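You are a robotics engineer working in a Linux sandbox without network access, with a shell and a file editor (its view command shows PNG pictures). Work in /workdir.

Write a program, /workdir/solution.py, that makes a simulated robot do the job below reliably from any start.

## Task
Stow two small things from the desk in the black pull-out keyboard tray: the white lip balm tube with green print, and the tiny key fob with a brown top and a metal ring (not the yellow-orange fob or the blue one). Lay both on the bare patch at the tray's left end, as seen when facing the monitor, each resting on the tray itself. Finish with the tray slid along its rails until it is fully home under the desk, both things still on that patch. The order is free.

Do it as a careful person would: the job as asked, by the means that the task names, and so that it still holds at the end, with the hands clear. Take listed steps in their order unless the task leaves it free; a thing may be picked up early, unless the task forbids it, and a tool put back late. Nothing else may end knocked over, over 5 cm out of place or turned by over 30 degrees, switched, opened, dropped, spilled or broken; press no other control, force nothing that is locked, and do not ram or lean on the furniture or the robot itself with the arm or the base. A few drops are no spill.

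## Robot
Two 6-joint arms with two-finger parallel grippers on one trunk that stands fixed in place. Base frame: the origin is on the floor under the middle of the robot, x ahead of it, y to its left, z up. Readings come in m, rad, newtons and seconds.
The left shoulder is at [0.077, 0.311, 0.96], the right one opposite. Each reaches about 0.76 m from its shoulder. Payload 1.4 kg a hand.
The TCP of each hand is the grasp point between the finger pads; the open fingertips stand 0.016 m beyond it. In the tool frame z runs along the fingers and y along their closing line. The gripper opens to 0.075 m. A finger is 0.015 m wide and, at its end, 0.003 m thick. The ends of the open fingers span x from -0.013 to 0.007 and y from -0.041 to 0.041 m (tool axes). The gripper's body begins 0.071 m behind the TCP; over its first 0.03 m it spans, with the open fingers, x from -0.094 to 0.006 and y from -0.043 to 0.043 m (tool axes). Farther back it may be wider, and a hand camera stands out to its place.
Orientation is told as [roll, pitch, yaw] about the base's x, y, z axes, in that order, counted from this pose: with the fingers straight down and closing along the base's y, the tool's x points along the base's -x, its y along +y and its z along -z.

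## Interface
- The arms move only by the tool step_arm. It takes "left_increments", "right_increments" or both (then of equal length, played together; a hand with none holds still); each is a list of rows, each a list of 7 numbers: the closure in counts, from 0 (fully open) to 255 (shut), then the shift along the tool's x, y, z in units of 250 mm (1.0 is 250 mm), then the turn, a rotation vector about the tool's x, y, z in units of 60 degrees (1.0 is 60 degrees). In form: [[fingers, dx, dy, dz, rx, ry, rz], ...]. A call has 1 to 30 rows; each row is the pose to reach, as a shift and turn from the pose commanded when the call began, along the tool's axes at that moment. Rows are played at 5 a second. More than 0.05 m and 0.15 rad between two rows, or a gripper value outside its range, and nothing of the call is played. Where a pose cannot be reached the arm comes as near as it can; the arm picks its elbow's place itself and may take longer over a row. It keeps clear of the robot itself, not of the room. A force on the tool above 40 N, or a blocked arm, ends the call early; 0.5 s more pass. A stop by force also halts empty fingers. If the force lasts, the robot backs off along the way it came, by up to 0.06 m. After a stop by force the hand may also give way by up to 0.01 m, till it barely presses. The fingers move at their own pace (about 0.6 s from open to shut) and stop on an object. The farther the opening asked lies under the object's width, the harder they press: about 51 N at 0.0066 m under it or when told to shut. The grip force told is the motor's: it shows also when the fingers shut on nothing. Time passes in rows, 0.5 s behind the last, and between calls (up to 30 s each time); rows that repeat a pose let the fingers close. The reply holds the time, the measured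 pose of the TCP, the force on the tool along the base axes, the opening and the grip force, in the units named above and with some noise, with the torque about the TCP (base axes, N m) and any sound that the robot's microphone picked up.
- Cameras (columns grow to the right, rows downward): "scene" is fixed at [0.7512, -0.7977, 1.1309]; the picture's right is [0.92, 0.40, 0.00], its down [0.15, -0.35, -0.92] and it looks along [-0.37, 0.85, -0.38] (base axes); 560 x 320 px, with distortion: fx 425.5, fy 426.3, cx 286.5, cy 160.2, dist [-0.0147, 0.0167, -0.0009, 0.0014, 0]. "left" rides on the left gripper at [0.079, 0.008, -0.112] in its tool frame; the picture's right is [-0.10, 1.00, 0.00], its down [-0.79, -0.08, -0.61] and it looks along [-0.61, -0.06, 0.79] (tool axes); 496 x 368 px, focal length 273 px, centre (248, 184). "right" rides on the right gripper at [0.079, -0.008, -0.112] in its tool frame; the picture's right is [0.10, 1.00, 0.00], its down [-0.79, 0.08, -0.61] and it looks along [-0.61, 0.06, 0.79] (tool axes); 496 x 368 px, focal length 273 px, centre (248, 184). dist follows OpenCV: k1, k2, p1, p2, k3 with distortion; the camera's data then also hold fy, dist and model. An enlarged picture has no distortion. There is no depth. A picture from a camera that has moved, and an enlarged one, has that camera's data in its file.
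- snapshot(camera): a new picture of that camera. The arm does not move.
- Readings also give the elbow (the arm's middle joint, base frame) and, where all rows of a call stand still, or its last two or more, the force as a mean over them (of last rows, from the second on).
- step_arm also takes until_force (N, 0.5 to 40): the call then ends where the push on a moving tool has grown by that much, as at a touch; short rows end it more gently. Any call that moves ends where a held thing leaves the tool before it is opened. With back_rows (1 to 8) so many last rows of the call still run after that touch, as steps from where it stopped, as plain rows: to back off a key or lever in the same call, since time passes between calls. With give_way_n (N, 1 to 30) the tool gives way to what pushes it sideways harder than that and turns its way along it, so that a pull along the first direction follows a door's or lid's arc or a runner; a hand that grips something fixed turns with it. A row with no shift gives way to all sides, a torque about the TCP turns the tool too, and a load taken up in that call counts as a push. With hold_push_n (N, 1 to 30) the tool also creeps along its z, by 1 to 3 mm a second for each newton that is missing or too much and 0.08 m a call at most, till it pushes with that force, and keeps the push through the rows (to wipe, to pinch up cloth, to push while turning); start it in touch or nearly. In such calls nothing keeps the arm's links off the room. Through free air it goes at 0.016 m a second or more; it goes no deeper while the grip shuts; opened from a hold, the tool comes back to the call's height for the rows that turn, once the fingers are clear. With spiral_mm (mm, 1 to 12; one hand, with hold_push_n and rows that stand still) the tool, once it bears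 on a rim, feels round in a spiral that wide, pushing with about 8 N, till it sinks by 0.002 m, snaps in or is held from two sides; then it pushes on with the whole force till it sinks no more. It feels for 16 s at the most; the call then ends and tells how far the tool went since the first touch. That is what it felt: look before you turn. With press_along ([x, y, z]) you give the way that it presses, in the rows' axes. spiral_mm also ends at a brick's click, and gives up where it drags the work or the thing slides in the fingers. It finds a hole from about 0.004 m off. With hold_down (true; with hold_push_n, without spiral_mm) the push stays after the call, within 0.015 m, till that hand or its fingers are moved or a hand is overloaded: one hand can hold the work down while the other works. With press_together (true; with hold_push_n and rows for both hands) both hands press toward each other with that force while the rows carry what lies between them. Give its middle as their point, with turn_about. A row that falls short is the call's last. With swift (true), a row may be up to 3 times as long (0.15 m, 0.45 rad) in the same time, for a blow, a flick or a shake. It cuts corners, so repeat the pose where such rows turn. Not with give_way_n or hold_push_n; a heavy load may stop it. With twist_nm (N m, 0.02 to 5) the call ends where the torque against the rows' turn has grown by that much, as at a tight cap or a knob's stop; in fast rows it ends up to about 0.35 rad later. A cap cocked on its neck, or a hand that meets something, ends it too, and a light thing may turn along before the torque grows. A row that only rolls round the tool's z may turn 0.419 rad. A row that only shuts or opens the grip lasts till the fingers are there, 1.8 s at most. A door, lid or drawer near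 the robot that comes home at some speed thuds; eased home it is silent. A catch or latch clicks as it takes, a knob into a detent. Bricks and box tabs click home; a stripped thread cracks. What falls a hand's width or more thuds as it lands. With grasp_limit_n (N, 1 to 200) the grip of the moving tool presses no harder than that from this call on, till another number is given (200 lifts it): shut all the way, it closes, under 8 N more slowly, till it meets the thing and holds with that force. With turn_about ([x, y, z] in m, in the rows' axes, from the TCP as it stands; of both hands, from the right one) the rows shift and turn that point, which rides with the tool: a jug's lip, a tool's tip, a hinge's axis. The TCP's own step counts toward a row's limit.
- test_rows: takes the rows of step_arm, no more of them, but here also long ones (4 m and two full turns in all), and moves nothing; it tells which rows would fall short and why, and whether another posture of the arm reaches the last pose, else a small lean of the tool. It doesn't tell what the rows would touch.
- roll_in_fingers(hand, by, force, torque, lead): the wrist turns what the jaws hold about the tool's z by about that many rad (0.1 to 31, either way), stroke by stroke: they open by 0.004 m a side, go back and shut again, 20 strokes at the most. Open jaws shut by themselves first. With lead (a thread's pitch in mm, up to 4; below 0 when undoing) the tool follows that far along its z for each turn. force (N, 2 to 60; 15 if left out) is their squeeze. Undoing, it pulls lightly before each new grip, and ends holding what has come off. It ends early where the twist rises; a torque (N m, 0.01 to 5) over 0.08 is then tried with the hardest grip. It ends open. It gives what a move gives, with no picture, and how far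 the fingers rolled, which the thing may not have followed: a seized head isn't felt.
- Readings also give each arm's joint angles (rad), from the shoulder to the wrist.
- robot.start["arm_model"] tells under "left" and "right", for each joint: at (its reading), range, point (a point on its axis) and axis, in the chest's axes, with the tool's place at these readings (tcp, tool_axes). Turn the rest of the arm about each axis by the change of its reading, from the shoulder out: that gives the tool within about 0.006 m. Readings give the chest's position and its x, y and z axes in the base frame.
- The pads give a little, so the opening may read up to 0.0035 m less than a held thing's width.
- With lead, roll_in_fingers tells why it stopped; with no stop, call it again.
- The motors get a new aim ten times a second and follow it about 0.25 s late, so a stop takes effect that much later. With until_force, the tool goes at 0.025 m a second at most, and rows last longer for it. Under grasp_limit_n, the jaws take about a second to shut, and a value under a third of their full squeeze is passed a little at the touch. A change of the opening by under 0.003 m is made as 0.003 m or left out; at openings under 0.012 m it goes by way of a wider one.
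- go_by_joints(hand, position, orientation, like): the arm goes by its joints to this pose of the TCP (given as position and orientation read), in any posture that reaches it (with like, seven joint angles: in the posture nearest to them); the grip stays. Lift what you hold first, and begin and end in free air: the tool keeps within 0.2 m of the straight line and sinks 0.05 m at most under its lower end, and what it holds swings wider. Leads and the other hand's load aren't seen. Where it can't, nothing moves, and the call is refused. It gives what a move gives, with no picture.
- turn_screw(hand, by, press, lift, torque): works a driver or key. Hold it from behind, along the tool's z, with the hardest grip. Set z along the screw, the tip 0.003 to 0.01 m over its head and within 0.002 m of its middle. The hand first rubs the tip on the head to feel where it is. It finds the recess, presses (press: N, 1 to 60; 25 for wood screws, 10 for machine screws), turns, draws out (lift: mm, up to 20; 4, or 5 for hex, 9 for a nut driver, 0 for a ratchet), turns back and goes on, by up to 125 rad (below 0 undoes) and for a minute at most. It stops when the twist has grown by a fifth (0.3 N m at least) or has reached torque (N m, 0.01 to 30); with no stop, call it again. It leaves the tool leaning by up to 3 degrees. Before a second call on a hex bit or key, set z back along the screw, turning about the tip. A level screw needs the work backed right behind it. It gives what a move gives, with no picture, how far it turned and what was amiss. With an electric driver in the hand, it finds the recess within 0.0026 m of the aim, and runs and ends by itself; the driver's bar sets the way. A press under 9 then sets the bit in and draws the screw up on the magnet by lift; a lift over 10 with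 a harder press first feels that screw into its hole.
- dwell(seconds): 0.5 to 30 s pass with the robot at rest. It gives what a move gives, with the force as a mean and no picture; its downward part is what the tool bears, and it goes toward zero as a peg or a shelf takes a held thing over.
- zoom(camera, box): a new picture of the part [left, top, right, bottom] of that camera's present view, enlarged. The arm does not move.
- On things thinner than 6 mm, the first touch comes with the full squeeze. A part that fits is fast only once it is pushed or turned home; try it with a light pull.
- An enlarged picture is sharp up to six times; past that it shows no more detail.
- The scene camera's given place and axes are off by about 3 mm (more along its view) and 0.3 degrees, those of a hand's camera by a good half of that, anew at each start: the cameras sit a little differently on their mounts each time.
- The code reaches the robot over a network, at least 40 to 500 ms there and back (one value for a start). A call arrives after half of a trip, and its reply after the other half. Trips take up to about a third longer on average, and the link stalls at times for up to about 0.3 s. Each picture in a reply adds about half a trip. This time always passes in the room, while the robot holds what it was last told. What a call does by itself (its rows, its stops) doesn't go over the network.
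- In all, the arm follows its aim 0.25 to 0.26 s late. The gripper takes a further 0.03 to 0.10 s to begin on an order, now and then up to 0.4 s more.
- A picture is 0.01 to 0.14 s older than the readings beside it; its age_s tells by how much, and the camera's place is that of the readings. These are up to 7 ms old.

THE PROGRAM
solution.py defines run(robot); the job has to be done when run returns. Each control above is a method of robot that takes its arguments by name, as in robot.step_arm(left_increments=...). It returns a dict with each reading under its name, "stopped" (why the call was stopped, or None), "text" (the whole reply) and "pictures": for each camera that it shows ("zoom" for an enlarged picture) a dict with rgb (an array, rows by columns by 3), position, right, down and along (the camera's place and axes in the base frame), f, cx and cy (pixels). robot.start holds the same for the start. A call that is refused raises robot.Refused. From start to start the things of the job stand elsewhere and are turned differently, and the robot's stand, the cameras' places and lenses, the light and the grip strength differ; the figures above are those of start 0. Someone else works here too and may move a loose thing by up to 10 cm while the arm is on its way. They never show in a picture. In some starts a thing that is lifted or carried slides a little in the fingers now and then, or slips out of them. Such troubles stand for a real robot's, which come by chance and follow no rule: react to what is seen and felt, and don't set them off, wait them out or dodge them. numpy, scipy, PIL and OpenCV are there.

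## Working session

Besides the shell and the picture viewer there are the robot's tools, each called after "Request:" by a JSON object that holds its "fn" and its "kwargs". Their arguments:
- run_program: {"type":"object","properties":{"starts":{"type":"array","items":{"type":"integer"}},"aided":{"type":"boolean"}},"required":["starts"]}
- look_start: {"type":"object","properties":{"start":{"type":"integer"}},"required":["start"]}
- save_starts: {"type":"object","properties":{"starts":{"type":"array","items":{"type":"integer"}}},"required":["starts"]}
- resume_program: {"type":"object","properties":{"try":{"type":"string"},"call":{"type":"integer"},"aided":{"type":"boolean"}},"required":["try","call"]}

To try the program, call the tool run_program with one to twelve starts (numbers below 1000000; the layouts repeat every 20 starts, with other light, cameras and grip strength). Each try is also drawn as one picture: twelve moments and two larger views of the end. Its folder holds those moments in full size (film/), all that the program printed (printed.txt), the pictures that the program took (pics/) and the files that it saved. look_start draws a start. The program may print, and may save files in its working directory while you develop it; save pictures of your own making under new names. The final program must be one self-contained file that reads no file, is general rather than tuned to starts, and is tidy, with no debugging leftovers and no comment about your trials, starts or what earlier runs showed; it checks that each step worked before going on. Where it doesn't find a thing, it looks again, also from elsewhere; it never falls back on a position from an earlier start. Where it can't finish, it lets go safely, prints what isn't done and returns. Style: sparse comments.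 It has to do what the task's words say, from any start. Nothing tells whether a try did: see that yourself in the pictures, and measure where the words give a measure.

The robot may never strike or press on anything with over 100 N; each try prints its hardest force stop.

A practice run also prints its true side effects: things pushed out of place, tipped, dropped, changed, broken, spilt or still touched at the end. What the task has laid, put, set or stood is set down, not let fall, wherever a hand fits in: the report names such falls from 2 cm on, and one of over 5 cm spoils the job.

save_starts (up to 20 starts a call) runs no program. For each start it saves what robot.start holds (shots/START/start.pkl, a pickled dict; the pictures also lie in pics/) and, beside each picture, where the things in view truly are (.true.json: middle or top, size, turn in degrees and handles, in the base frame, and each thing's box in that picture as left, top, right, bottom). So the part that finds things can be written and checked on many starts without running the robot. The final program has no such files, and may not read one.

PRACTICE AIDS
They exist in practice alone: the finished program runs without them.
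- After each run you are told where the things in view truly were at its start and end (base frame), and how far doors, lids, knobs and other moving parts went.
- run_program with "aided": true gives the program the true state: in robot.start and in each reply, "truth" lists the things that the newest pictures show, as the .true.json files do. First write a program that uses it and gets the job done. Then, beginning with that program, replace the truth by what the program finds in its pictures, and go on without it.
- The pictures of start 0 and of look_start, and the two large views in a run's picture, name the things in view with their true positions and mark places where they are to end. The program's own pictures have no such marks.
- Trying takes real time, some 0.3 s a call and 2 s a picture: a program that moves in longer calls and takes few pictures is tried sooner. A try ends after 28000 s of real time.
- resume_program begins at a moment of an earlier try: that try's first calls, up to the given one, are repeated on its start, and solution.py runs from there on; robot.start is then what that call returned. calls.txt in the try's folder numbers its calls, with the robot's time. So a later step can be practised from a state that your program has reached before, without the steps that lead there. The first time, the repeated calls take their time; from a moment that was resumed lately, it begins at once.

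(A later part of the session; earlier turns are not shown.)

```bash
cd /workdir; sed -n 1,420p solution.py
```

```text
"""Stow the lip balm and the brown key fob in the keyboard tray, then slide the tray home.

All planning is done in the desk's frame, which is found in the pictures: x to the right as seen
facing the monitor, y toward the monitor, z up from the floor, the origin under the middle of the
bare patch of the pulled-out tray.
"""
from dataclasses import dataclass, replace
from functools import partial

import cv2
import numpy as np
from scipy.optimize import minimize
from scipy.spatial.transform import Rotation

# The furniture, in the desk's frame (m).
DESK_TOP, TRAY_TOP = 0.707, 0.568
HALFWAY = (DESK_TOP + TRAY_TOP) / 2
DESK_LEFT, DESK_FRONT = -0.43, 0.078
CLAMP_X, BOARD_LEFT = -0.081, 0.03
TRAY_LEFT, TRAY_FRONT, TRAY_TRAVEL = -0.058, -0.118, 0.24
KEYBOARD_LEFT = 0.06
PATCH = np.array([0.052, 0.09])

AHEAD, UP = np.array([0.0, 1.0, 0.0]), np.array([0.0, 0.0, 1.0])
FINGERS_DOWN = np.diag([-1.0, 1.0, -1.0])


class Trouble(Exception):
    pass


def turn(vector):
    return Rotation.from_rotvec(vector).as_matrix()


def spin(angle):
    return turn(np.multiply.outer(angle, UP))


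def rotvec(matrix):
    return Rotation.from_matrix(matrix).as_rotvec()


def wrap(angle, period=2 * np.pi):
    return (angle + period / 2) % period - period / 2


def tool(heading, pitch=0.0, roll=0.0):
    """Tool axes, from degrees. The camera trails the heading; pitch swings the tips ahead, roll to the right."""
    angles = np.stack(np.broadcast_arrays(heading, np.negative(pitch), np.negative(roll)), -1)
    return Rotation.from_euler("ZYX", angles, degrees=True).as_matrix() @ FINGERS_DOWN


def combinations(*values):
    return [a.ravel() for a in np.meshgrid(*values, indexing="ij")]


@dataclass(eq=False)
class Frame:
    origin: np.ndarray
    axes: np.ndarray

    def point(self, base_point):
        return (np.asarray(base_point) - self.origin) @ self.axes

    def shifted(self, x, y, angle=0.0):
        return Frame(self.origin + self.axes @ [x, y, 0.0], self.axes @ spin(angle))


BASE = UPRIGHT = Frame(np.zeros(3), np.eye(3))


class View:
    """A picture with its camera, in a given frame."""

    def __init__(self, picture, frame):
        self.rgb = picture["rgb"].astype(np.float32)
        self.position = frame.point(picture["position"])
        self.axes = frame.axes.T @ np.array([picture[k] for k in ("right", "down", "along")]).T
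        self.focal = np.array([picture["f"], picture.get("fy", picture["f"])])
        self.centre = np.array([picture["cx"], picture["cy"]]) - 0.5
        self.dist = picture.get("dist")

    def pixels(self, points):
        local = (points - self.position) @ self.axes
        x, y = (local[..., i] / np.maximum(local[..., 2], 1e-3) for i in (0, 1))
        if self.dist is not None:
            k1, k2, p1, p2, k3 = self.dist
            r = np.minimum(x * x + y * y, 2.0)
            gain = 1 + r * (k1 + r * (k2 + r * k3))
            x, y = (x * gain + 2 * p1 * x * y + p2 * (r + 2 * x * x),
                    y * gain + 2 * p2 * x * y + p1 * (r + 2 * y * y))
        return np.stack([x, y], -1) * self.focal + self.centre

    def on_level(self, pixel, z):
        ray = self.axes @ np.append((pixel - self.centre) / self.focal, 1.0)
        return self.position + ray * (z - self.position[2]) / min(ray[2], -1e-3)

    def sample(self, image, points, outside=0.0):
        at = np.clip(self.pixels(points), -1e4, 1e4).astype(np.float32)
        return cv2.remap(image, at[..., 0], at[..., 1], cv2.INTER_LINEAR, borderValue=(outside,) * 3)


# ---------------------------------------------------------------- finding the furniture

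# Patterns: (x0, x1, y0, y1, weight) boxes that are high or low in a colour measure.
DESK_PATTERN = [
    (DESK_LEFT + 0.04, CLAMP_X - 0.025, DESK_FRONT, DESK_FRONT + 0.018, 1.0),
    (DESK_LEFT + 0.04, CLAMP_X - 0.025, DESK_FRONT - 0.018, DESK_FRONT, -1.0),
    (CLAMP_X + 0.025, 0.2, DESK_FRONT, DESK_FRONT + 0.012, 0.5),
    (CLAMP_X + 0.025, 0.2, DESK_FRONT - 0.012, DESK_FRONT, -0.5),
    (CLAMP_X - 0.02, CLAMP_X + 0.02, DESK_FRONT + 0.004, DESK_FRONT + 0.05, -1.0),
    (CLAMP_X - 0.042, CLAMP_X - 0.022, DESK_FRONT + 0.004, DESK_FRONT + 0.05, 0.5),
    (CLAMP_X + 0.022, CLAMP_X + 0.042, DESK_FRONT + 0.004, DESK_FRONT + 0.05, 0.5),
]
CORNER_PATTERN = [
    (0.0, 0.012, 0.0, 0.08, 0.5), (-0.012, 0.0, 0.0, 0.08, -0.5),
    (0.0, 0.1, 0.0, 0.012, 0.5), (0.0, 0.1, -0.012, 0.0, -0.5),
]


def woodness(rgb):
    red, green, blue = np.moveaxis(rgb, -1, 0)
    warm = np.clip(((red - blue) / (red + 1) - 0.02) / 0.06, 0, 1)
    level = np.percentile(green[warm > 0.5], 85) if (warm > 0.5).any() else 255.0
    return (warm * np.clip((green / level - 0.35) / 0.45, 0, 1)).astype(np.float32)


def greyness(rgb):
    """High on the blue-black tray, low on the red-brown floor."""
    red, _, blue = np.moveaxis(cv2.GaussianBlur(rgb, (0, 0), 1.0), -1, 0)
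    return np.clip(((blue - red) / (blue + red + 10) + 0.25) / 0.25, 0, 1).astype(np.float32)


def match(view, image, pattern, z, around, angles, reach, cell):
    """Best score, shift and turn of a pattern that lies at height z."""
    boxes = np.round(np.array(pattern)[:, :4] / cell).astype(int)
    n = int(round(reach / cell))
    x0, y0 = boxes[:, 0].min(), boxes[:, 2].min()
    kernel = np.zeros((boxes[:, 3].max() - y0, boxes[:, 1].max() - x0), np.float32)
    for (a, b, c, d), box in zip(boxes, pattern):
        kernel[c - y0:d - y0, a - x0:b - x0] += box[4] / ((b - a) * (d - c))
    x, y = np.meshgrid(np.arange(kernel.shape[1] + 2 * n) + x0 - n, np.arange(kernel.shape[0] + 2 * n) + y0 - n)
    grid = np.stack([(x + 0.5) * cell, (y + 0.5) * cell, np.full(x.shape, z)], -1)
    best = (-np.inf, 0.0, 0.0, 0.0)
    for angle in angles:
        flat = view.sample(image, grid @ spin(angle).T + [*around, 0.0], 0.5)
        _, score, _, (i, j) = cv2.minMaxLoc(cv2.matchTemplate(flat, kernel, cv2.TM_CCORR))
        if score > best[0]:
            shift = spin(angle)[:2, :2] @ [(i - n) * cell, (j - n) * cell] + around
            best = (score, *shift, angle)
    return best


def find_desk(picture):
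    """The desk's frame, from its front edge and the tray's clamp on it, or None."""
    view = View(picture, BASE)
    wood = woodness(view.rgb)
    coarse = np.radians(np.arange(-170, -9, 2))
    _, x, y, angle = match(view, wood, DESK_PATTERN, DESK_TOP, (0.45, 0.0), coarse, 0.36, 0.004)
    fine = angle + np.radians(np.arange(-3, 3.1, 0.25))
    score, x, y, angle = match(view, wood, DESK_PATTERN, DESK_TOP, (x, y), fine, 0.02, 0.001)
    return BASE.shifted(x, y, angle) if score > 1.1 else None


def find_tray(view):
    """How far the tray's front left corner lies from where it is expected, or None."""
    corner = (TRAY_LEFT + 0.003, TRAY_FRONT - 0.011)  # allowing for the edge's thickness and the hand's droop
    angles = np.radians(np.arange(-10, 11))
    score, x, y, _ = match(view, greyness(view.rgb), CORNER_PATTERN, TRAY_TOP, corner, angles, 0.07, 0.001)
    return np.array([x, y]) - corner if score > 0.6 else None


# ---------------------------------------------------------------- finding the things

def ramp(value, zero, one):
    return np.clip((value - zero) / (one - zero), 0, 1).astype(np.float32)


def block(half, z0, z1):
    return np.array([(x, y, z) for x in (-half, half) for y in (-half, half) for z in (z0, z1)])


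def circle(radius, count=16):
    angles = np.linspace(0, 2 * np.pi, count, endpoint=False)
    return radius * np.cos(angles), radius * np.sin(angles)


def resting(points, hold, down):
    """The surface's frame, in that of a thing with this side down: under the hold, its y the way to close the jaws."""
    up = -np.array(down) / np.linalg.norm(down)
    x = np.cross([0, 1, 0] if abs(up[1]) < 0.9 else [1, 0, 0], up)
    x /= np.linalg.norm(x)
    return Frame(hold + ((points - hold) @ up).min() * up, np.column_stack([x, np.cross(up, x), up]))


@dataclass
class Sighting:
    x: float
    y: float
    angle: float
    level: float
    score: float = 0.0
    lie: Frame = UPRIGHT

    @property
    def xy(self):
        return np.array([self.x, self.y])

    @property
    def middle(self):
        return np.array([self.x, self.y, self.level + PINCH_HEIGHT])

    @property
    def in_tray(self):
        return self.level < HALFWAY

    def place(self, points):
        return self.lie.point(points) @ spin(self.angle).T + [self.x, self.y, self.level]


class Crop:
    """The picture round a point, at a fixed scale, for fitting outlines."""
    CELL, SIZE = 0.0006, 240

    def __init__(self, view, point):
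        self.view = view
        self.scale = ((point - view.position) @ view.axes[:, 2]) / (view.focal[0] * self.CELL)
        self.offset = self.SIZE / 2 - self.scale * view.pixels(point)
        warp = np.column_stack([self.scale * np.eye(2), self.offset])
        smooth = cv2.GaussianBlur(view.rgb, (0, 0), max(0.5, 0.5 / self.scale))
        self.rgb = cv2.warpAffine(smooth, warp, (self.SIZE, self.SIZE))

    def pixels(self, points):
        return self.view.pixels(points) * self.scale + self.offset

    def outline(self, parts, seen):
        mask = np.zeros((self.SIZE, self.SIZE), np.uint8)
        for part in parts:
            hull = cv2.convexHull(np.round(self.pixels(seen.place(part)) * 16).astype(np.int32))
            cv2.fillConvexPoly(mask, hull, 255, cv2.LINE_AA, 4)
        return mask.astype(np.float32) / 255

    def fit(self, measure, parts, guesses, support=lambda pose: 0.0):
        """The pose whose outline covers the measure best, scored by its contrast with the rim."""
        gain, area = measure - 0.5, self.outline(parts, guesses[0]).sum()
        unit = np.array([0.002, 0.002, 0.12])

        def pose(values):
            return Sighting(*values * unit, guesses[0].level, lie=guesses[0].lie)

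        def cost(values):
            return -float((self.outline(parts, pose(values)) * gain).sum() + area / 2 * support(pose(values)))

        starts = sorted((np.array([g.x, g.y, g.angle]) / unit for g in guesses), key=cost)[:3]
        best = min((minimize(cost, s, method="Nelder-Mead",
                             options={"initial_simplex": s + np.eye(4, 3), "xatol": 0.05, "fatol": 0.5})
                    for s in starts), key=lambda result: result.fun)
        seen = pose(best.x)
        inside = self.outline(parts, seen)
        seen.score = (inside * measure).sum() / (inside.sum() + 1) - self.around(measure, parts, seen, 17)
        return seen

    def around(self, measure, parts, seen, size):
        """The mean of a measure in a rim round the outline."""
        inside = self.outline(parts, seen)
        rim = cv2.dilate(inside, np.ones((size, size))) - cv2.dilate(inside, np.ones((5, 5)))
        return (rim * measure).sum() / (rim.sum() + 1)


class Thing:
    upset = False  # it may have been dropped or knocked over

    def find(self, view, level, area, known=None):
        """The best sighting on a surface at this height, within (x0, x1, y0, y1), or None."""
        wood = woodness(view.rgb) > 0.7
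        on_desk = level > HALFWAY
        tint = np.median(view.rgb[wood, 2] / (view.rgb[wood, 0] + 1)) if on_desk and wood.any() else 0.8
        marks = self.mark(cv2.GaussianBlur(view.rgb, (0, 0), 0.7), tint) > 0.5
        _, _, stats, centres = cv2.connectedComponentsWithStats(marks.astype(np.uint8))
        seeds = []
        for count, centre in zip(stats[1:, cv2.CC_STAT_AREA], centres[1:]):
            point = view.on_level(centre, level + 0.008)
            size = count * (((point - view.position) @ view.axes[:, 2]) / view.focal[0]) ** 2
            inside = area[0] < point[0] < area[1] and area[2] < point[1] < area[3]
            near = np.linalg.norm((point - view.position)[:2]) < (0.32 if on_desk else 0.45)
            if inside and near and self.MARK[0] < size < self.MARK[1]:
                seeds.append((size, point))
        seeds.sort(key=lambda seed: -seed[0])
        found = [self.examine(Crop(view, point), Sighting(*point[:2], 0.0, level), tint, known)
                 for _, point in seeds[:8]]
        best = max(found, key=lambda seen: seen.score, default=None)
        return best if best and best.score > self.LEAST_SCORE else None


class Fob(Thing):
    """A brown cube with a button on top; its x points to the ring, from which a cord runs to -y."""
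    name = "key fob"
    MARK, LEAST_SCORE = (0.8e-4, 8e-4), 0.55
    PARTS = [block(0.0067, 0.0005, 0.0105), block(0.0036, 0.0105, 0.0165)]
    RING = np.array([(0.012 + x, y, 0.0015) for x, y in zip(*circle(0.0046, 10))])
    CORD = np.array([(x, -y, 1.5) for x, y in [(16.5, 1.5), (20, 9), (19, 18), (18.7, 26.5), (21, 29), (24.5, 27),
                                               (25.5, 22), (23.5, 13), (20, 6)]]) / 1000
    FOOT = np.vstack([block(0.0075, 0.0, 0.0105), PARTS[1][1::2], RING[::2], CORD])
    HOLD = 0.007 * UP
    LIES = [UPRIGHT, *map(partial(resting, FOOT, HOLD), [
        (0.71, 0.3, 0.64), (0.53, 0.03, 0.85), (0.02, -0.48, 0.88), (-0.4, -0.72, 0.57), (-0.63, -0.77, 0.0),
        (0.0, 1.0, 0.0), (-1.0, 0.0, 0.0), (0.0, 0.0, 1.0)])]
    PITCH, SLACK, SLEWS = 22, 0.0035, [-30, -15, 0, 15, 30]
    SPOTS = np.column_stack(combinations([0.018, 0.012, 0.0, -0.016],
                                         [-0.042, -0.052, -0.03, -0.015, 0.0, 0.02, 0.035]))

    @staticmethod
    def mark(rgb, tint):
        red, green, blue = np.moveaxis(rgb, -1, 0) + 1
        orange = ramp(blue / red / min(tint, 0.8), 0.68, 0.48)
        return orange * ramp(green / red, 0.86, 0.78) * ramp(green / red, 0.26, 0.34) * ramp(red, 12, 22)

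    @staticmethod
    def awkwardness(axes):
        tilt = np.degrees(np.arccos(np.clip(axes[:, 2, 2], -1, 1)))
        return 0.2 * tilt + 0.0011 * tilt ** 3

    def examine(self, crop, seed, tint, known):
        orange = cv2.morphologyEx(self.mark(crop.rgb, tint), cv2.MORPH_CLOSE, np.ones((7, 7)))  # the cord may cross it
        seen = crop.fit(orange, self.PARTS, [replace(seed, angle=angle) for angle in np.radians(np.arange(0, 90, 15))])
        if seen.score > 0.4:
            seen = self.orient(crop, orange, seen, known)
        red, green, blue = np.moveaxis(crop.rgb, -1, 0) + 1
        floor = (green < 0.72 * red) & (blue < 0.62 * red) & (red > 12)
        return replace(seen, score=seen.score - crop.around(floor, self.PARTS, seen, 41))

    def orient(self, crop, orange, seen, known):
        """Ring and cord tell how the cube lies and which way it points. In doubt it lies as was known."""
        shade = np.log(crop.rgb[..., 0] + 20)
        thin = cv2.morphologyEx(shade, cv2.MORPH_TOPHAT if seen.in_tray else cv2.MORPH_BLACKHAT, np.ones((7, 7)))
        beside = 1 - cv2.dilate(orange, np.ones((5, 5)))
        thin = cv2.dilate(np.minimum(thin / 0.3, 1) * beside, np.ones((3, 3)))
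        thin = cv2.GaussianBlur(thin, (0, 0), 1.5) - 0.2 * beside
        sight = crop.view.position - seen.middle
        steep = ramp(sight[2] / np.linalg.norm(sight), 0.3, 0.5)
        known = known if known and np.linalg.norm(known.middle - seen.middle) < 0.04 else None

        def support(pose):
            lines = [np.round(crop.pixels(pose.place(loop)) * 16).astype(np.int32) for loop in (self.RING, self.CORD)]
            wire = cv2.polylines(np.zeros(thin.shape, np.uint8), lines, True, 1, 2, shift=4)
            same = known is not None and known.lie is pose.lie and abs(wrap(known.angle - pose.angle)) < 0.6
            return 0.0025 * steep * thin[wire > 0].sum() + 0.1 * same

        def fit(lie):
            xy = crop.view.on_level(crop.view.pixels(seen.place(self.HOLD)), seen.level + lie.point(self.HOLD)[2])[:2]
            guesses = [Sighting(*xy, angle, seen.level, lie=lie) for angle in np.radians(np.arange(0, 360, 10))]
            return crop.fit(orange, self.PARTS, guesses, support)

        best = max(map(fit, self.LIES if self.upset else [UPRIGHT]), key=lambda pose: pose.score + support(pose))
        return replace(best, score=max(best.score, seen.score))


class Balm(Thing):
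    """A white tube; its x points to the end with the green band."""
    name = "lip balm"
    MARK, LEAST_SCORE = (1.2e-5, 4e-4), 0.62
    BAND = 0.023
    PARTS = [np.array([(x, y, 0.008 + z) for x in (-0.033, 0.033) for y, z in zip(*circle(0.008))])]
    FOOT = np.array([(x, y, 0.0) for x in np.linspace(-0.033, 0.033, 7) for y in (-0.008, 0.008)])
    PITCH, SLACK, SLEWS = 12, 0.007, [-15, 0, 15]
    SPOTS = np.column_stack(combinations([-0.026, -0.02, -0.008, 0.02], [-0.033, -0.04, -0.02]))

    @staticmethod
    def mark(rgb, tint):
        red, green, blue = np.moveaxis(rgb, -1, 0) + 8
        return ramp((green - red) / (green + red), 0.07, 0.15) * ramp(green / blue, 0.88, 0.96) * ramp(green, 45, 65)

    @staticmethod
    def awkwardness(axes):
        """It should lie level, and along the rails so that it doesn't roll when the tray slides."""
        across, _, slope = np.degrees(np.arcsin(np.clip(np.abs(axes[:, :, 0]), 0, 1))).T
        return 1.5 * slope + 0.3 * across

    def examine(self, crop, seed, tint, _known):
        if box_distance(seed.middle, CLUTTER) < 0:  # the remote control is white and green, too
            return seed
        guesses = [Sighting(*seed.xy - self.BAND * spin(angle)[:2, 0], angle, seed.level)
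                   for angle in np.radians(np.arange(0, 360, 8))]
        red, green, blue = np.moveaxis(crop.rgb, -1, 0) + 1
        band = self.mark(crop.rgb, tint)
        if seed.in_tray:
            dark, bright = np.median(red[red > 2]), np.percentile(red, 98)
            white = ramp(red, dark + 0.25 * (bright - dark), dark + 0.55 * (bright - dark))
        else:
            lit = ramp(green / np.percentile(green, 90), 0.25, 0.33)
            cool = (blue - red) / (blue + red)
            close = (np.hypot(*np.indices(cool.shape) - crop.SIZE / 2) < 38) & (lit > 0.5) & (band < 0.1)
            wood, tube = np.percentile(cool[close], [25, 85]) if close.any() else (0.0, 1.0)
            white = lit * ramp((cool - wood) / max(tube - wood, 0.06), 0.4, 0.75)
        return crop.fit(np.maximum(white, band), self.PARTS, guesses)


# ---------------------------------------------------------------- reach and clearance

# Boxes to keep clear of: (x0, x1, y0, y1, z0, z1).
DESK = np.array([
    (DESK_LEFT, 1.0, DESK_FRONT, 0.8, DESK_TOP - 0.026, DESK_TOP),
    (CLAMP_X - 0.025, CLAMP_X + 0.025, DESK_FRONT - 0.006, 0.145, 0.61, DESK_TOP + 0.005),
    (BOARD_LEFT, 0.7, 0.095, 0.2, DESK_TOP, 0.75),
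    (BOARD_LEFT, 0.7, 0.2, 0.5, DESK_TOP, 0.81),
])
TRAY = np.array([
    (TRAY_LEFT, 0.62, TRAY_FRONT, 0.21, TRAY_TOP - 0.02, TRAY_TOP),
    (TRAY_LEFT, 0.62, TRAY_FRONT, -0.092, TRAY_TOP, 0.575),
    (KEYBOARD_LEFT, 0.43, -0.08, 0.06, TRAY_TOP, 0.606),
])
CLUTTER = np.array([
    (-0.145, 0.0, 0.275, 0.365, DESK_TOP, 0.724),  # remote control
    (-0.44, -0.305, 0.34, 0.545, DESK_TOP, 0.745),  # microphone, with a margin: foot, pole, boom
    (-0.42, -0.33, 0.37, 0.485, DESK_TOP, 1.0),
    (-0.425, -0.34, 0.26, 0.7, 0.975, 1.035),
    (-0.215, -0.06, 0.475, 0.7, DESK_TOP, 0.97),  # speaker
])
# The robot's own plate, column and shoulders, in the base frame.
```

```bash
cd /workdir; sed -n 420,800p solution.py
```

```text
# The robot's own plate, column and shoulders, in the base frame.
TRUNK = np.array([(-0.2, 0.16, -0.5, 0.5, 0.79, 0.86), (-0.1, 0.08, -0.08, 0.08, 0.0, 1.4),
                  (0.0, 0.13, 0.25, 0.37, 0.86, 1.03), (0.0, 0.13, -0.37, -0.25, 0.86, 1.03)])
# Balls (x, y, z, radius) round the hand without its fingertips, in the tool's frame.
HAND = np.array(
    [(x, y, z, 0.012) for x in (-0.082, -0.044, -0.005) for y in (-0.04, 0.0, 0.04) for z in (-0.067, -0.092)]
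    + [(-0.044, 0.0, z, 0.036) for z in (-0.125, -0.165)]
    + [(0.079, 0.0, -0.112, 0.02), (0.035, 0.0, -0.12, 0.01)]
    + [(x, y, z, 0.006) for x, z in ((0.0, -0.025), (-0.03, -0.025), (-0.05, -0.045)) for y in (-0.03, 0.03)])
FINGERTIPS = np.array([(0.0, y, 0.004, 0.012) for y in (-0.02, 0.02)])
# Poses are those of this point between the pads, in the tool's frame. It rests this high when the tips touch.
PINCH = np.array([-0.001, 0.0, 0.010])
PINCH_HEIGHT = 0.008
OPEN, AJAR, PARTED, SNUG, SHUT = 0.075, 0.042, 0.032, 0.024, 0.0
LEAST_BEND = 0.7  # of the elbow (rad)


def box_distance(points, boxes):
    beyond = np.maximum(boxes[:, 0::2] - points[..., None, :], points[..., None, :] - boxes[:, 1::2])
    return (np.linalg.norm(np.maximum(beyond, 0), axis=-1) + np.minimum(beyond.max(-1), 0)).min(-1)


def drawn(pose, up, back=0.0):
    """The pose raised, and drawn back along the fingers."""
    position, rot = pose
    return position + up * UP - back * rot[..., 2], rot


def between(a, b, shares):
    """Poses at these shares of the straight way from a to b."""
    share = shares[:, None]
    return a[0] + share * (b[0] - a[0]), turn(share * rotvec(b[1] @ a[1].T)) @ a[1]


class Chain:
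    """An arm's kinematics, for many poses at once, in the base frame."""

    def __init__(self, start, side):
        model = start["arm_model"][side]
        chest, axes = np.array(start["chest position"]), np.array(start["chest axes"])
        self.at = np.array(model["at"])
        self.low, self.high = np.array(model["range"]).T
        self.points = chest + np.array(model["point"]) @ axes
        self.axes = np.array(model["axis"]) @ axes
        self.tcp = chest + np.array(model["tcp"]) @ axes
        self.tool = (np.array(model["tool_axes"]) @ axes).T

    def forward(self, joints):
        """TCP, tool axes, and each joint's point and axis."""
        rot, shift = np.tile(np.eye(3), (len(joints), 1, 1)), np.zeros((len(joints), 3))
        points, axes = [], []
        for point, axis, change in zip(self.points, self.axes, (joints - self.at).T):
            points.append(rot @ point + shift)
            axes.append(rot @ axis)
            rot = rot @ turn(change[:, None] * axis)
            shift = points[-1] - rot @ point
        return rot @ self.tcp + shift, rot @ self.tool, np.stack(points, 1), np.stack(axes, 1)

    def solve(self, positions, rotations):
        """Joint points, the play left in elbow and wrist (rad), and whether each pose is reached."""
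        spare = np.minimum(0.06, (self.high - self.low) / 2)
        low, high = self.low + spare, self.high - spare
        low[3] = LEAST_BEND
        joints = np.tile([self.at[0], 1.0, 0.0, 1.5, 0.0, np.pi / 2, 0.0], (len(positions), 1))
        for _ in range(25):
            tcp, rot, points, axes = self.forward(joints)
            error = np.hstack([positions - tcp, 0.2 * rotvec(rotations @ rot.transpose(0, 2, 1))])
            jacobian = np.concatenate([np.cross(axes, tcp[:, None] - points), 0.2 * axes], -1)
            damped = jacobian @ jacobian.transpose(0, 2, 1) + 1e-4 * np.eye(7)
            step = np.linalg.solve(damped, jacobian @ error[..., None])
            joints = np.clip(joints + np.clip(step[..., 0], -0.4, 0.4), low, high)
        play = np.minimum(joints[:, 3] - LEAST_BEND, joints[:, 4] - self.low[4])
        return points, play, np.linalg.norm(error, axis=1) < 0.001


class Arm:
    """One arm. A pose is (position of the pinch point, tool axes) in the desk's frame."""

    def __init__(self, robot, side):
        self.robot, self.side = robot, side
        self.frame, self.room = BASE, np.vstack([DESK, TRAY, CLUTTER])
        self.chain = Chain(robot.start, side)
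        self.reply = robot.start
        self.command = self.measured()
        self.opening = OPEN
        tcp, rot = self.command
        self.camera = View(robot.start["pictures"][side], Frame(tcp + rot @ PINCH, rot))

    def read(self, name):
        return self.reply[f"{self.side}_{name}"]

    def measured(self):
        rot = Rotation.from_euler("xyz", self.read("orientation")).as_matrix() @ FINGERS_DOWN
        return np.array(self.read("position")), rot

    def from_base(self, tcp, rot):
        return self.frame.point(tcp + rot @ PINCH), self.frame.axes.T @ rot

    def to_base(self, position, rot):
        rot = self.frame.axes @ rot
        return position @ self.frame.axes.T + self.frame.origin - rot @ PINCH, rot

    @property
    def pose(self):
        return self.from_base(*self.measured())

    @property
    def aim(self):
        return self.from_base(*self.command)

    @property
    def force(self):
        return np.array(self.read("force")) @ self.frame.axes

    @property
    def width(self):
        return self.read("gripper_width")

    def clearance(self, positions, rotations, tips=False, stretch=False, room=None):
        """Distance of arm and hand from the room for each pose, or of the joints from their limits; -1 out of reach."""
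        tcp, rot = self.to_base(positions, rotations)
        joints, play, reached = self.chain.solve(tcp, rot)
        hand = np.vstack([HAND, FINGERTIPS]) if tips else HAND
        forearm = [joints[:, 3] + share * (joints[:, 4] - joints[:, 3]) for share in np.linspace(0, 1, 6)]
        balls = np.concatenate([tcp[:, None] + hand[:, :3] @ rot.transpose(0, 2, 1),
                                np.stack(forearm + [joints[:, 5]], 1)], 1)
        radii = np.append(hand[:, 3], np.full(7, 0.042))
        room = self.room if room is None else room
        distance = (np.minimum(box_distance(self.frame.point(balls), room), box_distance(balls, TRUNK)) - radii).min(1)
        if stretch:
            distance = np.minimum(distance, 0.13 * play)
        return np.where(reached, distance, -1.0)

    def choose(self, positions, rotations, cost, retreats=()):
        """The cheapest pose that is clear, also when drawn (up, back) from there. Lack of room adds to the cost."""
        def total(batch, room):
            return np.where(room > 0.006, cost[batch] + np.interp(room, [0.0, 0.018, 0.03], [66, 12, 0]), np.inf)

        positions = np.broadcast_to(positions, (len(cost), 3))
        order = np.argsort(cost)
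        best, pose = np.inf, None
        for first in range(0, len(order), 400):
            batch = order[first:first + 400]
            if cost[batch[0]] >= best:
                break
            room = self.clearance(positions[batch], rotations[batch], stretch=True)
            for retreat in retreats:
                free = total(batch, room) < best
                if free.any():
                    away = drawn((positions[batch[free]], rotations[batch[free]]), *retreat)
                    room[free] = np.minimum(room[free], self.clearance(*away, tips=True))
            totals = total(batch, room)
            if totals.min() < best:
                best, index = totals.min(), batch[totals.argmin()]
                pose = positions[index], rotations[index]
        return pose

    def near(self, position, rot):
        """A clear pose at this position, turned as little as may be from these axes."""
        leans = np.arange(-28, 29, 4)
        twists = np.radians(np.column_stack(combinations(leans, leans, np.arange(-40, 41, 10))))
        return self.choose(np.array(position), turn(twists) @ rot, np.linalg.norm(twists * [50, 50, 20], axis=1))

    def play(self, positions, rotations, openings=None, **options):
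        """Command these poses, five a second. False if the robot stopped early or fell short."""
        tcp, rot = self.to_base(positions, rotations)
        openings = np.full(len(tcp), self.opening) if openings is None else openings
        for first in range(0, len(tcp), 30):
            part = slice(first, first + 30)
            origin, axes = self.command
            trailing = origin - self.measured()[0]
            rows = np.column_stack([255 * (1 - openings[part] / OPEN), (tcp[part] - origin) @ axes / 0.25,
                                    rotvec(axes.T @ rot[part]) / (np.pi / 3)])
            self.reply = self.robot.step_arm(**{f"{self.side}_increments": rows.tolist()}, **options)
            if self.reply["stopped"] or "out of reach" in self.reply["text"]:
                position, axes = self.measured()
                self.command = position if self.reply["stopped"] else position + trailing, axes
                return False
            self.command = tcp[part][-1], rot[part][-1]
        return True

    def move(self, goal, speed=0.12):
        """Take the command to the goal along a straight line, easing in and out."""
        start = self.aim
        seconds = max(np.linalg.norm(goal[0] - start[0]) / speed, np.linalg.norm(rotvec(goal[1] @ start[1].T)) / 0.45)
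        count = int(np.ceil(seconds * 7.5 + 0.01))
        share = np.arange(1, count + 1) / count
        return self.play(*between(start, goal, share * share * (3 - 2 * share)))

    def shift(self, offset, speed=0.08):
        position, rot = self.aim
        return self.move((position + offset, rot), speed)

    def settle(self, goal, tolerance=0.002):
        """The joints are soft: command past the goal till the readings agree with it."""
        for step in range(6):
            (position, rot), (aimed, aimed_rot) = self.pose, self.aim
            error = goal[0] - position
            twist = goal[1] @ rot.T if step < 2 else np.eye(3)  # a wrist at its stop isn't forced
            if np.abs(error).max() < tolerance and np.linalg.norm(rotvec(twist)) < 0.03:
                break
            if np.linalg.norm(aimed - position) > 0.03 or not self.move((aimed + error, twist @ aimed_rot), 0.06):
                return False
        return True

    def route(self, goal, area):
        """Waypoints of a clear way to the goal: straight, or by one or two poses in the area."""
        start = self.aim
        ends = self.clearance(np.array([start[0], goal[0]]), np.array([start[1], goal[1]]), tips=True)
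        if ends[1] < 0.004:
            return None
        wanted = 0.03 if ends[0] < -0.5 else min(0.03, ends.min() - 0.003)

        def room(a, b):
            pairs = [between(p, q, np.linspace(0.07, 0.93, 13)) for p, q in zip(a, b)]
            return self.clearance(*map(np.concatenate, zip(*pairs)), tips=True).reshape(len(pairs), -1).min(1)

        def length(a, b):
            return np.linalg.norm(a[0] - b[0]) + 0.1 * np.linalg.norm(rotvec(a[1] @ b[1].T))

        direct = room([start], [goal])[0]
        if direct >= wanted:
            return [goal]
        random = np.random.default_rng(0)
        places = random.uniform(area[0::2], area[1::2], (1500, 3))
        outward = places - self.frame.point(self.chain.points[0])
        headings = np.degrees(np.arctan2(outward[:, 1], outward[:, 0])) + random.uniform(-100, 100, len(places))
        rotations = tool(headings, random.uniform(-5, 50, len(places)), random.uniform(-20, 20, len(places)))
        free = np.flatnonzero(self.clearance(places, rotations, tips=True) >= wanted)
        vias = [(places[i], rotations[i]) for i in free]
        vias = sorted(vias, key=lambda via: length(start, via) + length(via, goal))[:200]
        ways = [(direct, [goal])]
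        if vias:
            out, home = room([start] * len(vias), vias), room(vias, [goal] * len(vias))
            ways += [(min(a, b), [via, goal]) for a, b, via in zip(out, home, vias)]
            if max(way[0] for way in ways) < wanted:
                roomiest = [np.argsort(-np.minimum(side, wanted), kind="stable")[:12] for side in (out, home)]
                first, second = combinations(*roomiest)
                link = room([vias[i] for i in first], [vias[i] for i in second])
                ways += [(min(out[i], c, home[j]), [vias[i], vias[j], goal]) for i, j, c in zip(first, second, link)]
        best, way = max(ways, key=lambda way: min(way[0], wanted))
        return way if best >= min(wanted, 0.008) else None

    def travel(self, goal, area=(-0.6, 0.1, -0.3, 0.3, 0.76, 1.12), speed=0.15):
        """Go by a clear way. Where the arm gets in its own way, swing out from the shoulder and try again."""
        for _ in range(3):
            way = self.route(goal, area)
            if way is None:
                return False
            if all(self.move(pose, speed) for pose in way):
                return True
            position, rot = self.aim
            outward = (position - self.frame.point(self.chain.points[0])) * [1, 1, 0]
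            wider = not self.reply["stopped"] and self.near(position + 0.05 * outward / np.linalg.norm(outward), rot)
            if not (wider and self.move(wider)):
                return False
        return False

    def set_opening(self, opening, rows=2, **options):
        """A tilted hand rises as it opens, so that its lower finger keeps its height."""
        position, rot = self.aim
        openings = np.append(np.linspace(min(self.width, OPEN), opening, rows)[1:], opening)
        rises = np.maximum(openings - self.width, 0) * abs(rot[2, 1]) * 0.7
        self.opening = opening
        return self.play(position + np.outer(rises, UP), np.tile(rot, (rows, 1, 1)), openings, **options)

    def lift(self, height):
        position, rot = self.aim
        return self.move((np.append(position[:2], self.pose[0][2] + height + 0.008), rot), 0.08)

    def touch_down(self, lowest, load=()):
        """Go down in small steps till the tool stops following. Returns the height felt by tips or load, or None."""
        heights, pushes = [self.pose[0][2]], [self.force[2]]
        while heights[-1] > lowest and len(heights) < 40:
            if not self.shift(-0.003 * UP):
                return None
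            heights.append(self.pose[0][2])
            pushes.append(self.force[2])
            stalled = len(heights) > 3 and heights[-4] - heights[-1] < 0.0025
            if stalled and pushes[-1] > 3.5 and self.aim[0][2] < heights[-1] - 0.009:
                self.shift((heights[-1] + 0.001 - self.aim[0][2]) * UP)
                position, rot = self.pose
                tips = [(x, y * self.width / 2, 0.006) for x in (-0.004, 0.007) for y in (-1, 1)]
                return position[2] + (np.array([*tips, *load]) @ rot[2]).min()
        return None

    def look(self, at=None):
        """A picture from the hand's camera; enlarged round a point if one is given."""
        if at is None:
            return View(self.robot.snapshot(camera=self.side)["pictures"][self.side], self.frame)
        position, rot = self.pose
        size = np.array(self.camera.rgb.shape[1::-1])
        corner = np.clip(self.camera.pixels((at - position) @ rot) - size / 4, 0, size / 2)
        box = [int(value) for value in (*corner, *(corner + size / 2))]
        return View(self.robot.zoom(camera=self.side, box=box)["pictures"]["zoom"], self.frame)


# ---------------------------------------------------------------- the job

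DESK_AREA = (DESK_LEFT - 0.05, 0.07, DESK_FRONT - 0.035, 0.48)
TRAY_AREA = (TRAY_LEFT - 0.03, 0.2, TRAY_FRONT - 0.03, 0.16)
DESK_LOOKOUTS = [(-0.2, 0.04, 0.85), (-0.3, 0.1, 0.85), (-0.1, 0.13, 0.85), (-0.22, 0.2, 0.83), (-0.33, 0.02, 0.83)]
TRAY_LOOKOUTS = [(-0.03, -0.11, 0.635), (-0.04, -0.13, 0.68), (0.0, -0.06, 0.68)]
LOW_OVER_DESK = (DESK_LEFT + 0.04, -0.02, DESK_FRONT + 0.03, 0.3, DESK_TOP + 0.06, DESK_TOP + 0.09)
LOW_OVER_TRAY = (-0.03, 0.03, -0.07, 0.03, TRAY_TOP + 0.05, TRAY_TOP + 0.09)
BEFORE_TRAY = (-0.05, 0.3, -0.35, -0.05, 0.7, 1.0)
WATCH, REST = (-0.13, -0.03, 0.8), (-0.27, 0.02, 0.88)
HIGH_HOVER, LOW_HOVER = (0.04, 0.05), (0.032, 0.012)
CARRY_HEIGHT = DESK_TOP + 0.053
GRIP_FORCE = 20


def gaps(points, others):
    """Least distance, seen from above, from each set of points to the others."""
    return np.linalg.norm(points[..., None, :2] - others[:, :2], axis=-1).min((-1, -2))


def finger_marks(positions, rotations, opening):
    tips = np.array([(x, side * (opening / 2 + 0.004), 0.0) for x in (-0.008, 0.006) for side in (-1, 1)])
    return positions[..., None, :] + tips @ rotations.transpose(0, 2, 1)


def patch_margin(points):
    return (PATCH - np.abs(points[..., :2])).min((-1, -2))


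def bearing(axes):
    return np.arctan2(axes[..., 1, 0], axes[..., 0, 0])


class Job:
    def __init__(self, robot):
        self.robot = robot
        self.left, self.right = Arm(robot, "left"), Arm(robot, "right")
        self.things = [Balm(), Fob()]
        self.seen = {}
        self.lost = {}  # where a thing was last known to be
        self.laid = []  # the things that were set down in the tray, in order
        self.failures = {thing: 0 for thing in self.things}
        self.tray_level = TRAY_TOP + 0.005
        self.holding = False
        self.home, self.doubt = TRAY_FRONT + TRAY_TRAVEL - 0.005, 0.035  # where the pushing fingers should end
        self.drags = [0.0]  # the forces at which the tray has slid
        self.tray_home = False

    def do(self):
        self.locate_desk()
        self.locate_tray()
        for chances_left in (2, 1, 0):
            while self.unstowed():
                self.stow(min(self.unstowed(), key=self.failures.get))
            self.withdraw_left(WATCH, tool(0, 24))
            pose, height = self.approach_tray()
            if self.undisturbed() or not chances_left:
                self.withdraw_left(REST, tool(20, 15))
                return self.close_tray(pose, height)
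            self.withdraw_right()
            for thing in self.things:
                self.forget(thing)
            for thing in self.things:
                self.search(thing)

    def unstowed(self):
        def stowed(thing):
            seen = self.seen.get(thing)
            if not (seen and seen.in_tray):
                return False
            foot = seen.place(thing.FOOT)
            if self.failures[thing] >= 3:
                return patch_margin(foot.mean(0, keepdims=True)) > 0
            if thing not in self.laid:
                return False
            crowded = thing is self.laid[-1] and gaps(foot, self.neighbour(thing, True)) < 0.003
            return patch_margin(foot) > -0.006 and not crowded  # about what a sighting may be off by

        return [thing for thing in self.things if not stowed(thing)]

    def neighbour(self, thing, in_tray):
        """The other thing's footprint, if it lies on this surface."""
        other = next(t for t in self.things if t is not thing)
        seen = self.seen.get(other)
```

```bash
cd /workdir; sed -n 800,1137p solution.py
```

```text
        seen = self.seen.get(other)
        return seen.place(other.FOOT) if seen and seen.in_tray == in_tray else np.full((1, 3), 9.0)

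    # ------------------------------------------------------------ looking

    def locate_desk(self):
        frame = find_desk(self.robot.start["pictures"]["scene"])
        for camera in ("scene", "right", "left"):
            if frame is None:
                (self.left if camera == "left" else self.right).shift(0.05 * UP)
                frame = find_desk(self.robot.snapshot(camera=camera)["pictures"][camera])
        if frame is None:
            raise Trouble("the desk wasn't found")
        self.left.frame = self.right.frame = frame
        self.withdraw_right()

    def withdraw_left(self, place, rot):
        pose = self.left.near(place, rot)
        if not (pose and self.left.travel(pose)):
            raise Trouble("the left hand couldn't make room")

    def withdraw_right(self):
        arm = self.right
        if arm.pose[0][2] < DESK_TOP:
            arm.shift(0.08 * UP - 0.02 * AHEAD)
        if not arm.travel(arm.from_base(np.array([0.25, -0.4, 0.98]), FINGERS_DOWN)):
            raise Trouble("the right hand couldn't make room")

    def look_from(self, place, heading, pitch):
        pose = self.left.near(place, tool(heading, pitch))
        return self.left.look() if pose and self.left.travel(pose) else None

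    def locate_tray(self):
        """Tie the left arm's frame to the tray as its own camera sees it."""
        arm, total = self.left, np.zeros(2)
        for place in [TRAY_LOOKOUTS[i] for i in (0, 0, 1, 0, 1)]:
            view = self.look_from(place, 90, 5)
            shift = view and find_tray(view)
            if shift is not None:
                total += shift
                arm.frame = arm.frame.shifted(*shift)
                arm.room = np.vstack([DESK, TRAY, CLUTTER - np.repeat([*total, 0.0], 2)])
                if np.linalg.norm(shift) < 0.02:
                    return
        raise Trouble("the tray wasn't found")

    def spot(self, thing, view):
        surfaces = [(DESK_TOP, DESK_AREA), (self.tray_level, TRAY_AREA)] if view else []
        found = [thing.find(view, *surface, self.seen.get(thing)) for surface in surfaces]
        seen = max(filter(None, found), key=lambda seen: seen.score, default=None)
        if seen:
            self.seen[thing] = seen
        return seen

    def forget(self, thing):
        if thing in self.seen:
            self.lost[thing] = self.seen.pop(thing).middle

    def glance(self, thing):
        return self.spot(thing, self.left.look(self.seen[thing].middle)) or self.spot(thing, self.left.look())

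    def search(self, thing):
        lookouts = [(place, 70, 15) for place in DESK_LOOKOUTS] + [(place, 90, 5) for place in TRAY_LOOKOUTS]
        if thing in self.lost:
            lookouts.sort(key=lambda lookout: np.linalg.norm(lookout[0] - self.lost[thing] - [-0.02, -0.08, 0.12]))
        for lookout in lookouts + [(place, heading - 50, pitch) for place, heading, pitch in lookouts]:
            if thing in self.seen:
                break
            view = self.look_from(*lookout)
            for other in self.things:
                if other not in self.seen:
                    self.spot(other, view)
        if thing not in self.seen:
            raise Trouble(f"the {thing.name} wasn't found")
        return self.seen[thing]

    def check(self, thing):
        """Look where a thing that was just set down lies, and its neighbour."""
        view = self.left.look(self.seen[thing].middle)
        for other in self.laid[:-1]:
            self.spot(other, view)
        if not self.spot(thing, view):
            self.forget(thing)
            self.search(thing)

    def undisturbed(self):
        """Whether the things, seen from aside, still lie to each other as they did from close by."""
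        view = self.left.look(np.array([0.0, -0.01, TRAY_TOP]))
        found = [thing.find(view, TRAY_TOP, TRAY_AREA, self.seen[thing]) for thing in self.things]
        if not all(found):
            return False
        first, second = (now.xy - self.seen[thing].xy for thing, now in zip(self.things, found))
        return np.linalg.norm(first - second) < 0.013

    # ------------------------------------------------------------ picking up

    def plan_grasp(self, thing, seen):
        flips, slews, pitches, rolls = combinations([0, 180], thing.SLEWS, np.arange(-8, 45, 4), np.arange(-20, 21, 5))
        headings = np.degrees(seen.angle) + flips + slews
        rotations = tool(headings, pitches, rolls)
        fingers = finger_marks(seen.middle, rotations, AJAR)
        crowding = np.maximum(0.008 - gaps(fingers, self.neighbour(thing, seen.in_tray)), 0)
        turning = np.linalg.norm(rotvec(rotations @ self.left.pose[1].T), axis=1)
        grazing = 0.1 * np.maximum(pitches - 24, 0) ** 2  # a low camera judges distance badly
        cost = (0.5 * np.abs(pitches - thing.PITCH) + grazing + 0.8 * np.abs(rolls) + 0.05 * rolls ** 2
                + 0.7 * np.abs(slews) + 3 * turning + 3 * np.abs(wrap(np.radians(headings - 55))) + 1000 * crowding)
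        return self.left.choose(seen.middle, rotations, cost, [LOW_HOVER, (0.05, 0.0)])

    def hover(self, thing, seen):
        """Bring the fingers just over the thing, looking anew at each stage. Returns where it lies."""
        stage = HIGH_HOVER
        for looks in range(7):
            grasp = self.plan_grasp(thing, seen)
            pose = grasp and (drawn(grasp, *stage) if stage is LOW_HOVER else self.left.near(*drawn(grasp, *stage)))
            if not pose or not self.left.travel(pose):
                return None
            before, seen = seen, self.glance(thing)
            if not seen:
                return None
            moved = np.linalg.norm(seen.xy - before.xy)
            steady = abs(wrap(seen.angle - before.angle, np.pi)) < 0.3
            if stage is LOW_HOVER and moved < 0.02 and (steady or looks > 4):
                return seen
            stage = LOW_HOVER if moved < 0.05 else HIGH_HOVER
        return None

    def straddle(self, thing, seen):
        """Set the fingertips down on either side of the thing. Returns where it lies."""
        arm = self.left
        grasp = self.plan_grasp(thing, seen)
        if not grasp or not arm.move(drawn(grasp, 0.032)):
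            return None
        position, rot = drawn(grasp, 0.022)
        for slack in thing.SLACK + np.array([0.0, 0.0005, 0.002, 0.004]):
            level = arm.settle((position, rot)) and arm.touch_down(seen.level - 0.012)
            if not level:
                return None
            pinch = arm.pose[0]
            found = thing.find(arm.look(pinch), level, pinch[[0, 0, 1, 1]] + [-0.06, 0.06, -0.06, 0.06], seen)
            if not found:  # too dark under the hand, or gone: the grip will tell
                return seen
            seen = self.seen[thing] = found
            along, across, _ = np.abs((seen.middle - pinch) @ spin(bearing(rot)))
            if along < slack and across < 0.006:
                return seen
            if across > 0.015:
                return None
            position = np.append(seen.xy, pinch[2] + 0.011)
            arm.lift(0.025)
        return None

    def grips(self):
        return 0.009 < self.left.width < 0.023

    def pick(self, thing):
        """Returns the thing's axes and footprint as held, in the tool's frame, or None."""
        arm = self.left
        if arm.opening != AJAR:
            arm.set_opening(AJAR)
        seen = self.hover(thing, self.search(thing))
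        seen = seen and self.straddle(thing, seen)
        if not seen:
            return None
        if abs(arm.pose[1][2, 1]) > 0.15:  # a tilted hand gets lower once its fingers are nearly shut
            arm.set_opening(SNUG)
            arm.touch_down(seen.level - 0.012)
        pinch, rot = arm.pose
        axes = spin(seen.angle + wrap(bearing(rot) - seen.angle, np.pi / 2))  # the jaws turn it square
        self.laid = [other for other in self.laid if other is not thing]
        arm.set_opening(SHUT, grasp_limit_n=GRIP_FORCE)
        self.holding = self.grips()
        foot = seen.lie.point(thing.FOOT) + [(seen.middle - pinch) @ axes[:, 0], 0.0, -PINCH_HEIGHT]
        return (rot.T @ axes, foot @ axes.T @ rot) if self.holding else None

    # ------------------------------------------------------------ setting down

    def plan_place(self, thing, held_axes, held_foot):
        headings, pitches, rolls, spots = combinations(
            np.arange(-30, 121, 10), np.arange(0, 49, 4), np.arange(-12, 29, 4), np.arange(len(thing.SPOTS)))
        rotations = tool(headings, pitches, rolls)
        foot = held_foot @ rotations.transpose(0, 2, 1)
        dip = -PINCH_HEIGHT - foot[..., 2].min(1)  # what hangs lower than the fingertips would touch first
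        middles = (foot.min(1) + foot.max(1))[:, :2] / 2
        positions = np.column_stack([thing.SPOTS[spots] - middles, np.full(len(foot), TRAY_TOP + PINCH_HEIGHT)])
        foot = foot + positions[:, None]
        there = self.neighbour(thing, True)
        to_come = [Sighting(*t.SPOTS[0], np.pi / 2, TRAY_TOP).place(t.FOOT) for t in self.unstowed() if t is not thing]
        fingers = finger_marks(positions, rotations, PARTED)
        gap = np.minimum(gaps(foot, np.vstack([there] + to_come)), gaps(fingers, there) + 0.002)
        margin = patch_margin(foot)
        depth = np.maximum(positions[:, 1] + 0.035, 0)  # near the desk's edge it would be hard to get at again
        cost = (thing.awkwardness(rotations @ held_axes) + 0.4 * np.abs(rolls) + 400 * depth + 1000 * np.maximum(dip, 0)
                + 900 * np.maximum(0.019 - gap, 0) + 600 * np.maximum(0.02 - margin, 0)
                + 4000 * np.maximum(0.012 - np.minimum(gap, margin), 0))
        return self.left.choose(positions, rotations, cost, [(up, 0.0) for up in (0.05, 0.08, 0.11, 0.17)])

    def carry(self, place):
        """Stay low over the desk, and never over the floor beside the tray."""
        arm = self.left
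        position, rot = arm.pose
        if position[2] > HALFWAY:
            if not (arm.lift(CARRY_HEIGHT - position[2]) and self.grips()):
                return False
            edge = arm.near((-0.015, DESK_FRONT + 0.03, CARRY_HEIGHT + 0.012), place[1])
            above = np.append(place[0][:2], CARRY_HEIGHT), place[1]
            if not (edge and arm.travel(edge, LOW_OVER_DESK) and arm.move(above)):
                return False
        elif not (arm.lift(0.04) and self.grips() and arm.travel(drawn(place, 0.06), LOW_OVER_TRAY)):
            return False
        return arm.move(drawn(place, 0.045)) and arm.settle(drawn(place, 0.034), 0.003) and self.grips()

    def let_go(self):
        """Set down what is held, part the fingers slowly and lift them straight up."""
        arm = self.left
        position, rot = arm.pose
        if self.holding and self.grips():
            level = DESK_TOP if position[1] > DESK_FRONT and position[2] > HALFWAY else TRAY_TOP
            arm.move((np.append(position[:2], min(position[2], level + 0.04)), rot), 0.06)
            arm.touch_down(level - 0.012)
        self.holding = False
        if arm.opening < PARTED:
            arm.set_opening(PARTED, rows=6)
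        arm.lift(0.045)

    def stow(self, thing):
        if self.failures[thing] >= 7:
            raise Trouble(f"too many tries at the {thing.name}")
        held = self.pick(thing)
        place = held and self.plan_place(thing, *held)
        level = place and self.carry(place) and self.left.touch_down(TRAY_TOP - 0.012, held[1])
        if level and self.grips():
            self.holding = False
            self.let_go()
            self.seen[thing] = Sighting(*place[0][:2], bearing(place[1] @ held[0]), level, lie=self.seen[thing].lie)
            self.tray_level = level
            self.laid.append(thing)
            self.check(thing)
        else:
            thing.upset = True
            self.forget(thing)
            if held:
                self.lost[thing] = self.left.pose[0]
            self.let_go()
            self.search(thing)
        self.failures[thing] += thing in self.unstowed()

    # ------------------------------------------------------------ the tray

    def plan_push(self):
        """The pose of the shut fingers for each y and z on the way; they level out to pass under the desk."""
        def pose(x, first, last, y, z):
            share = np.clip((y - TRAY_FRONT) / (TRAY_TRAVEL - 0.02), 0, 1)
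            return np.stack(np.broadcast_arrays(x, y, z), -1), tool(90, first + share * (last - first))

        options = combinations(np.arange(0.02, 0.21, 0.02), np.arange(40, 65, 4), np.arange(69, 88, 3))
        fixed = np.vstack([DESK, CLUTTER])
        for spare in (0.02, 0.0, -0.015):
            ys = np.linspace(TRAY_FRONT - 0.05, TRAY_FRONT + TRAY_TRAVEL + spare, 8)
            room = np.min([self.right.clearance(*pose(*options, y, TRAY_TOP), stretch=True, room=fixed) for y in ys], 0)
            best = np.argmax(np.minimum(room, 0.035) - 0.02 * np.abs(options[0] - 0.08) + 1e-4 * options[1])
            if room[best] > 0.008:
                return lambda y, z: pose(*(values[best] for values in options), y, z)
        raise Trouble("the tray is out of reach")

    def feel_tray(self):
        """The height at which to push the tray's thin front edge, felt from above beside the keyboard."""
        arm = self.right
        spot = arm.near((0.025, TRAY_FRONT + 0.02, TRAY_TOP + 0.045), tool(90, 45))
        if not (spot and arm.travel(drawn(spot, 0.06), BEFORE_TRAY) and arm.move(spot) and arm.settle(spot, 0.003)):
            raise Trouble("the right hand didn't get to the tray")
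        level = arm.touch_down(TRAY_TOP - 0.012) or TRAY_TOP
        arm.lift(0.02)
        return level - 0.005

    def push(self, pose, height):
        """Push on till the tray stands at its stop. False if the fingers slide off its edge, or it sticks."""
        arm, step, still, touching = self.right, 0.006, 0, False
        for _ in range(100):
            aimed, before = arm.aim[0], arm.pose[0]
            # The soft arm gives way downward under the push: aim higher by a share of its lag.
            rise = np.interp(aimed[1] - before[1], [0.0, 0.025, 0.125], [0.0, 0.017, 0.045]) + height - before[2]
            goal = np.array([aimed[0], aimed[1] + step, height + rise]), pose(before[1] + step, height)[1]
            went = arm.move(goal, 1.3 * step)
            _, y, z = arm.pose[0]
            lag, force = arm.aim[0][1] - y, -arm.force[1]
            if went and abs(z - height) > 0.012 or lag > 0.11 or y > self.home + 0.05:
                return False
            if not touching and lag > 0.0075:
                touching, height = True, z - 0.003  # bearing down a little, the fingers push lengthwise, like a strut
            if self.doubt > 0.015 and lag > 0.009 and y < TRAY_FRONT + 0.03:
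                self.home, self.doubt = y + TRAY_TRAVEL + 0.005, 0.015
            still = 0 if y - before[1] > 0.4 * step else still + 1
            under_way = not still and y > self.home - TRAY_TRAVEL + 0.012
            if under_way and force > np.median(self.drags[-7:]) - 5:
                self.drags.append(force)
            strain = np.linalg.norm(arm.force)
            at_stop = still and (force > np.median(self.drags[-7:]) + max(8.5 - 1.5 * still, 4) or strain > 30)
            short = self.home - self.doubt - y
            if not went or strain > 37 or at_stop and short < 0:
                return short < 0
            step = 0.02 if under_way and short > 0.025 else 0.006 if short > 0.008 else 0.003
        return False

    def approach_tray(self):
        """Set the right hand's shut fingers before the tray's edge. Returns their way and their height."""
        arm = self.right
        arm.set_opening(SHUT, grasp_limit_n=GRIP_FORCE)
        height, pose = self.feel_tray(), self.plan_push()
        ready = pose(TRAY_FRONT - 0.035, height)
        if not (arm.move(drawn(ready, 0.04)) and arm.move(ready, 0.06) and arm.settle(ready)):
            raise Trouble("the right hand didn't get before the tray")
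        return pose, height

    def close_tray(self, pose, height):
        arm = self.right
        for _ in range(5):
            self.tray_home = self.push(pose, height)
            _, y, z = arm.pose[0]
            height += 0.004 * np.sign(height - z) * (abs(height - z) > 0.008)
            ready = pose(y - 0.045, height)
            arm.move(pose(y - 0.045, z), 0.06)
            if self.tray_home or not (arm.move(ready, 0.06) and arm.settle(ready)):
                break
        arm.move(pose(min(y - 0.065, TRAY_FRONT + 0.07), height))
        if not self.tray_home:
            raise Trouble("the tray didn't slide all the way")


def run(robot):
    job = Job(robot)
    try:
        job.do()
        print("Done: the key fob and the lip balm lie on the patch, and the tray is home.")
    except (Trouble, robot.Refused) as trouble:
        undone = [f"the {thing.name} isn't stowed" for thing in job.unstowed()] + ["the tray isn't home"]
        print(f"Not done ({trouble}): {', '.join(undone)}.")
        if job.holding:
            job.let_go()
```

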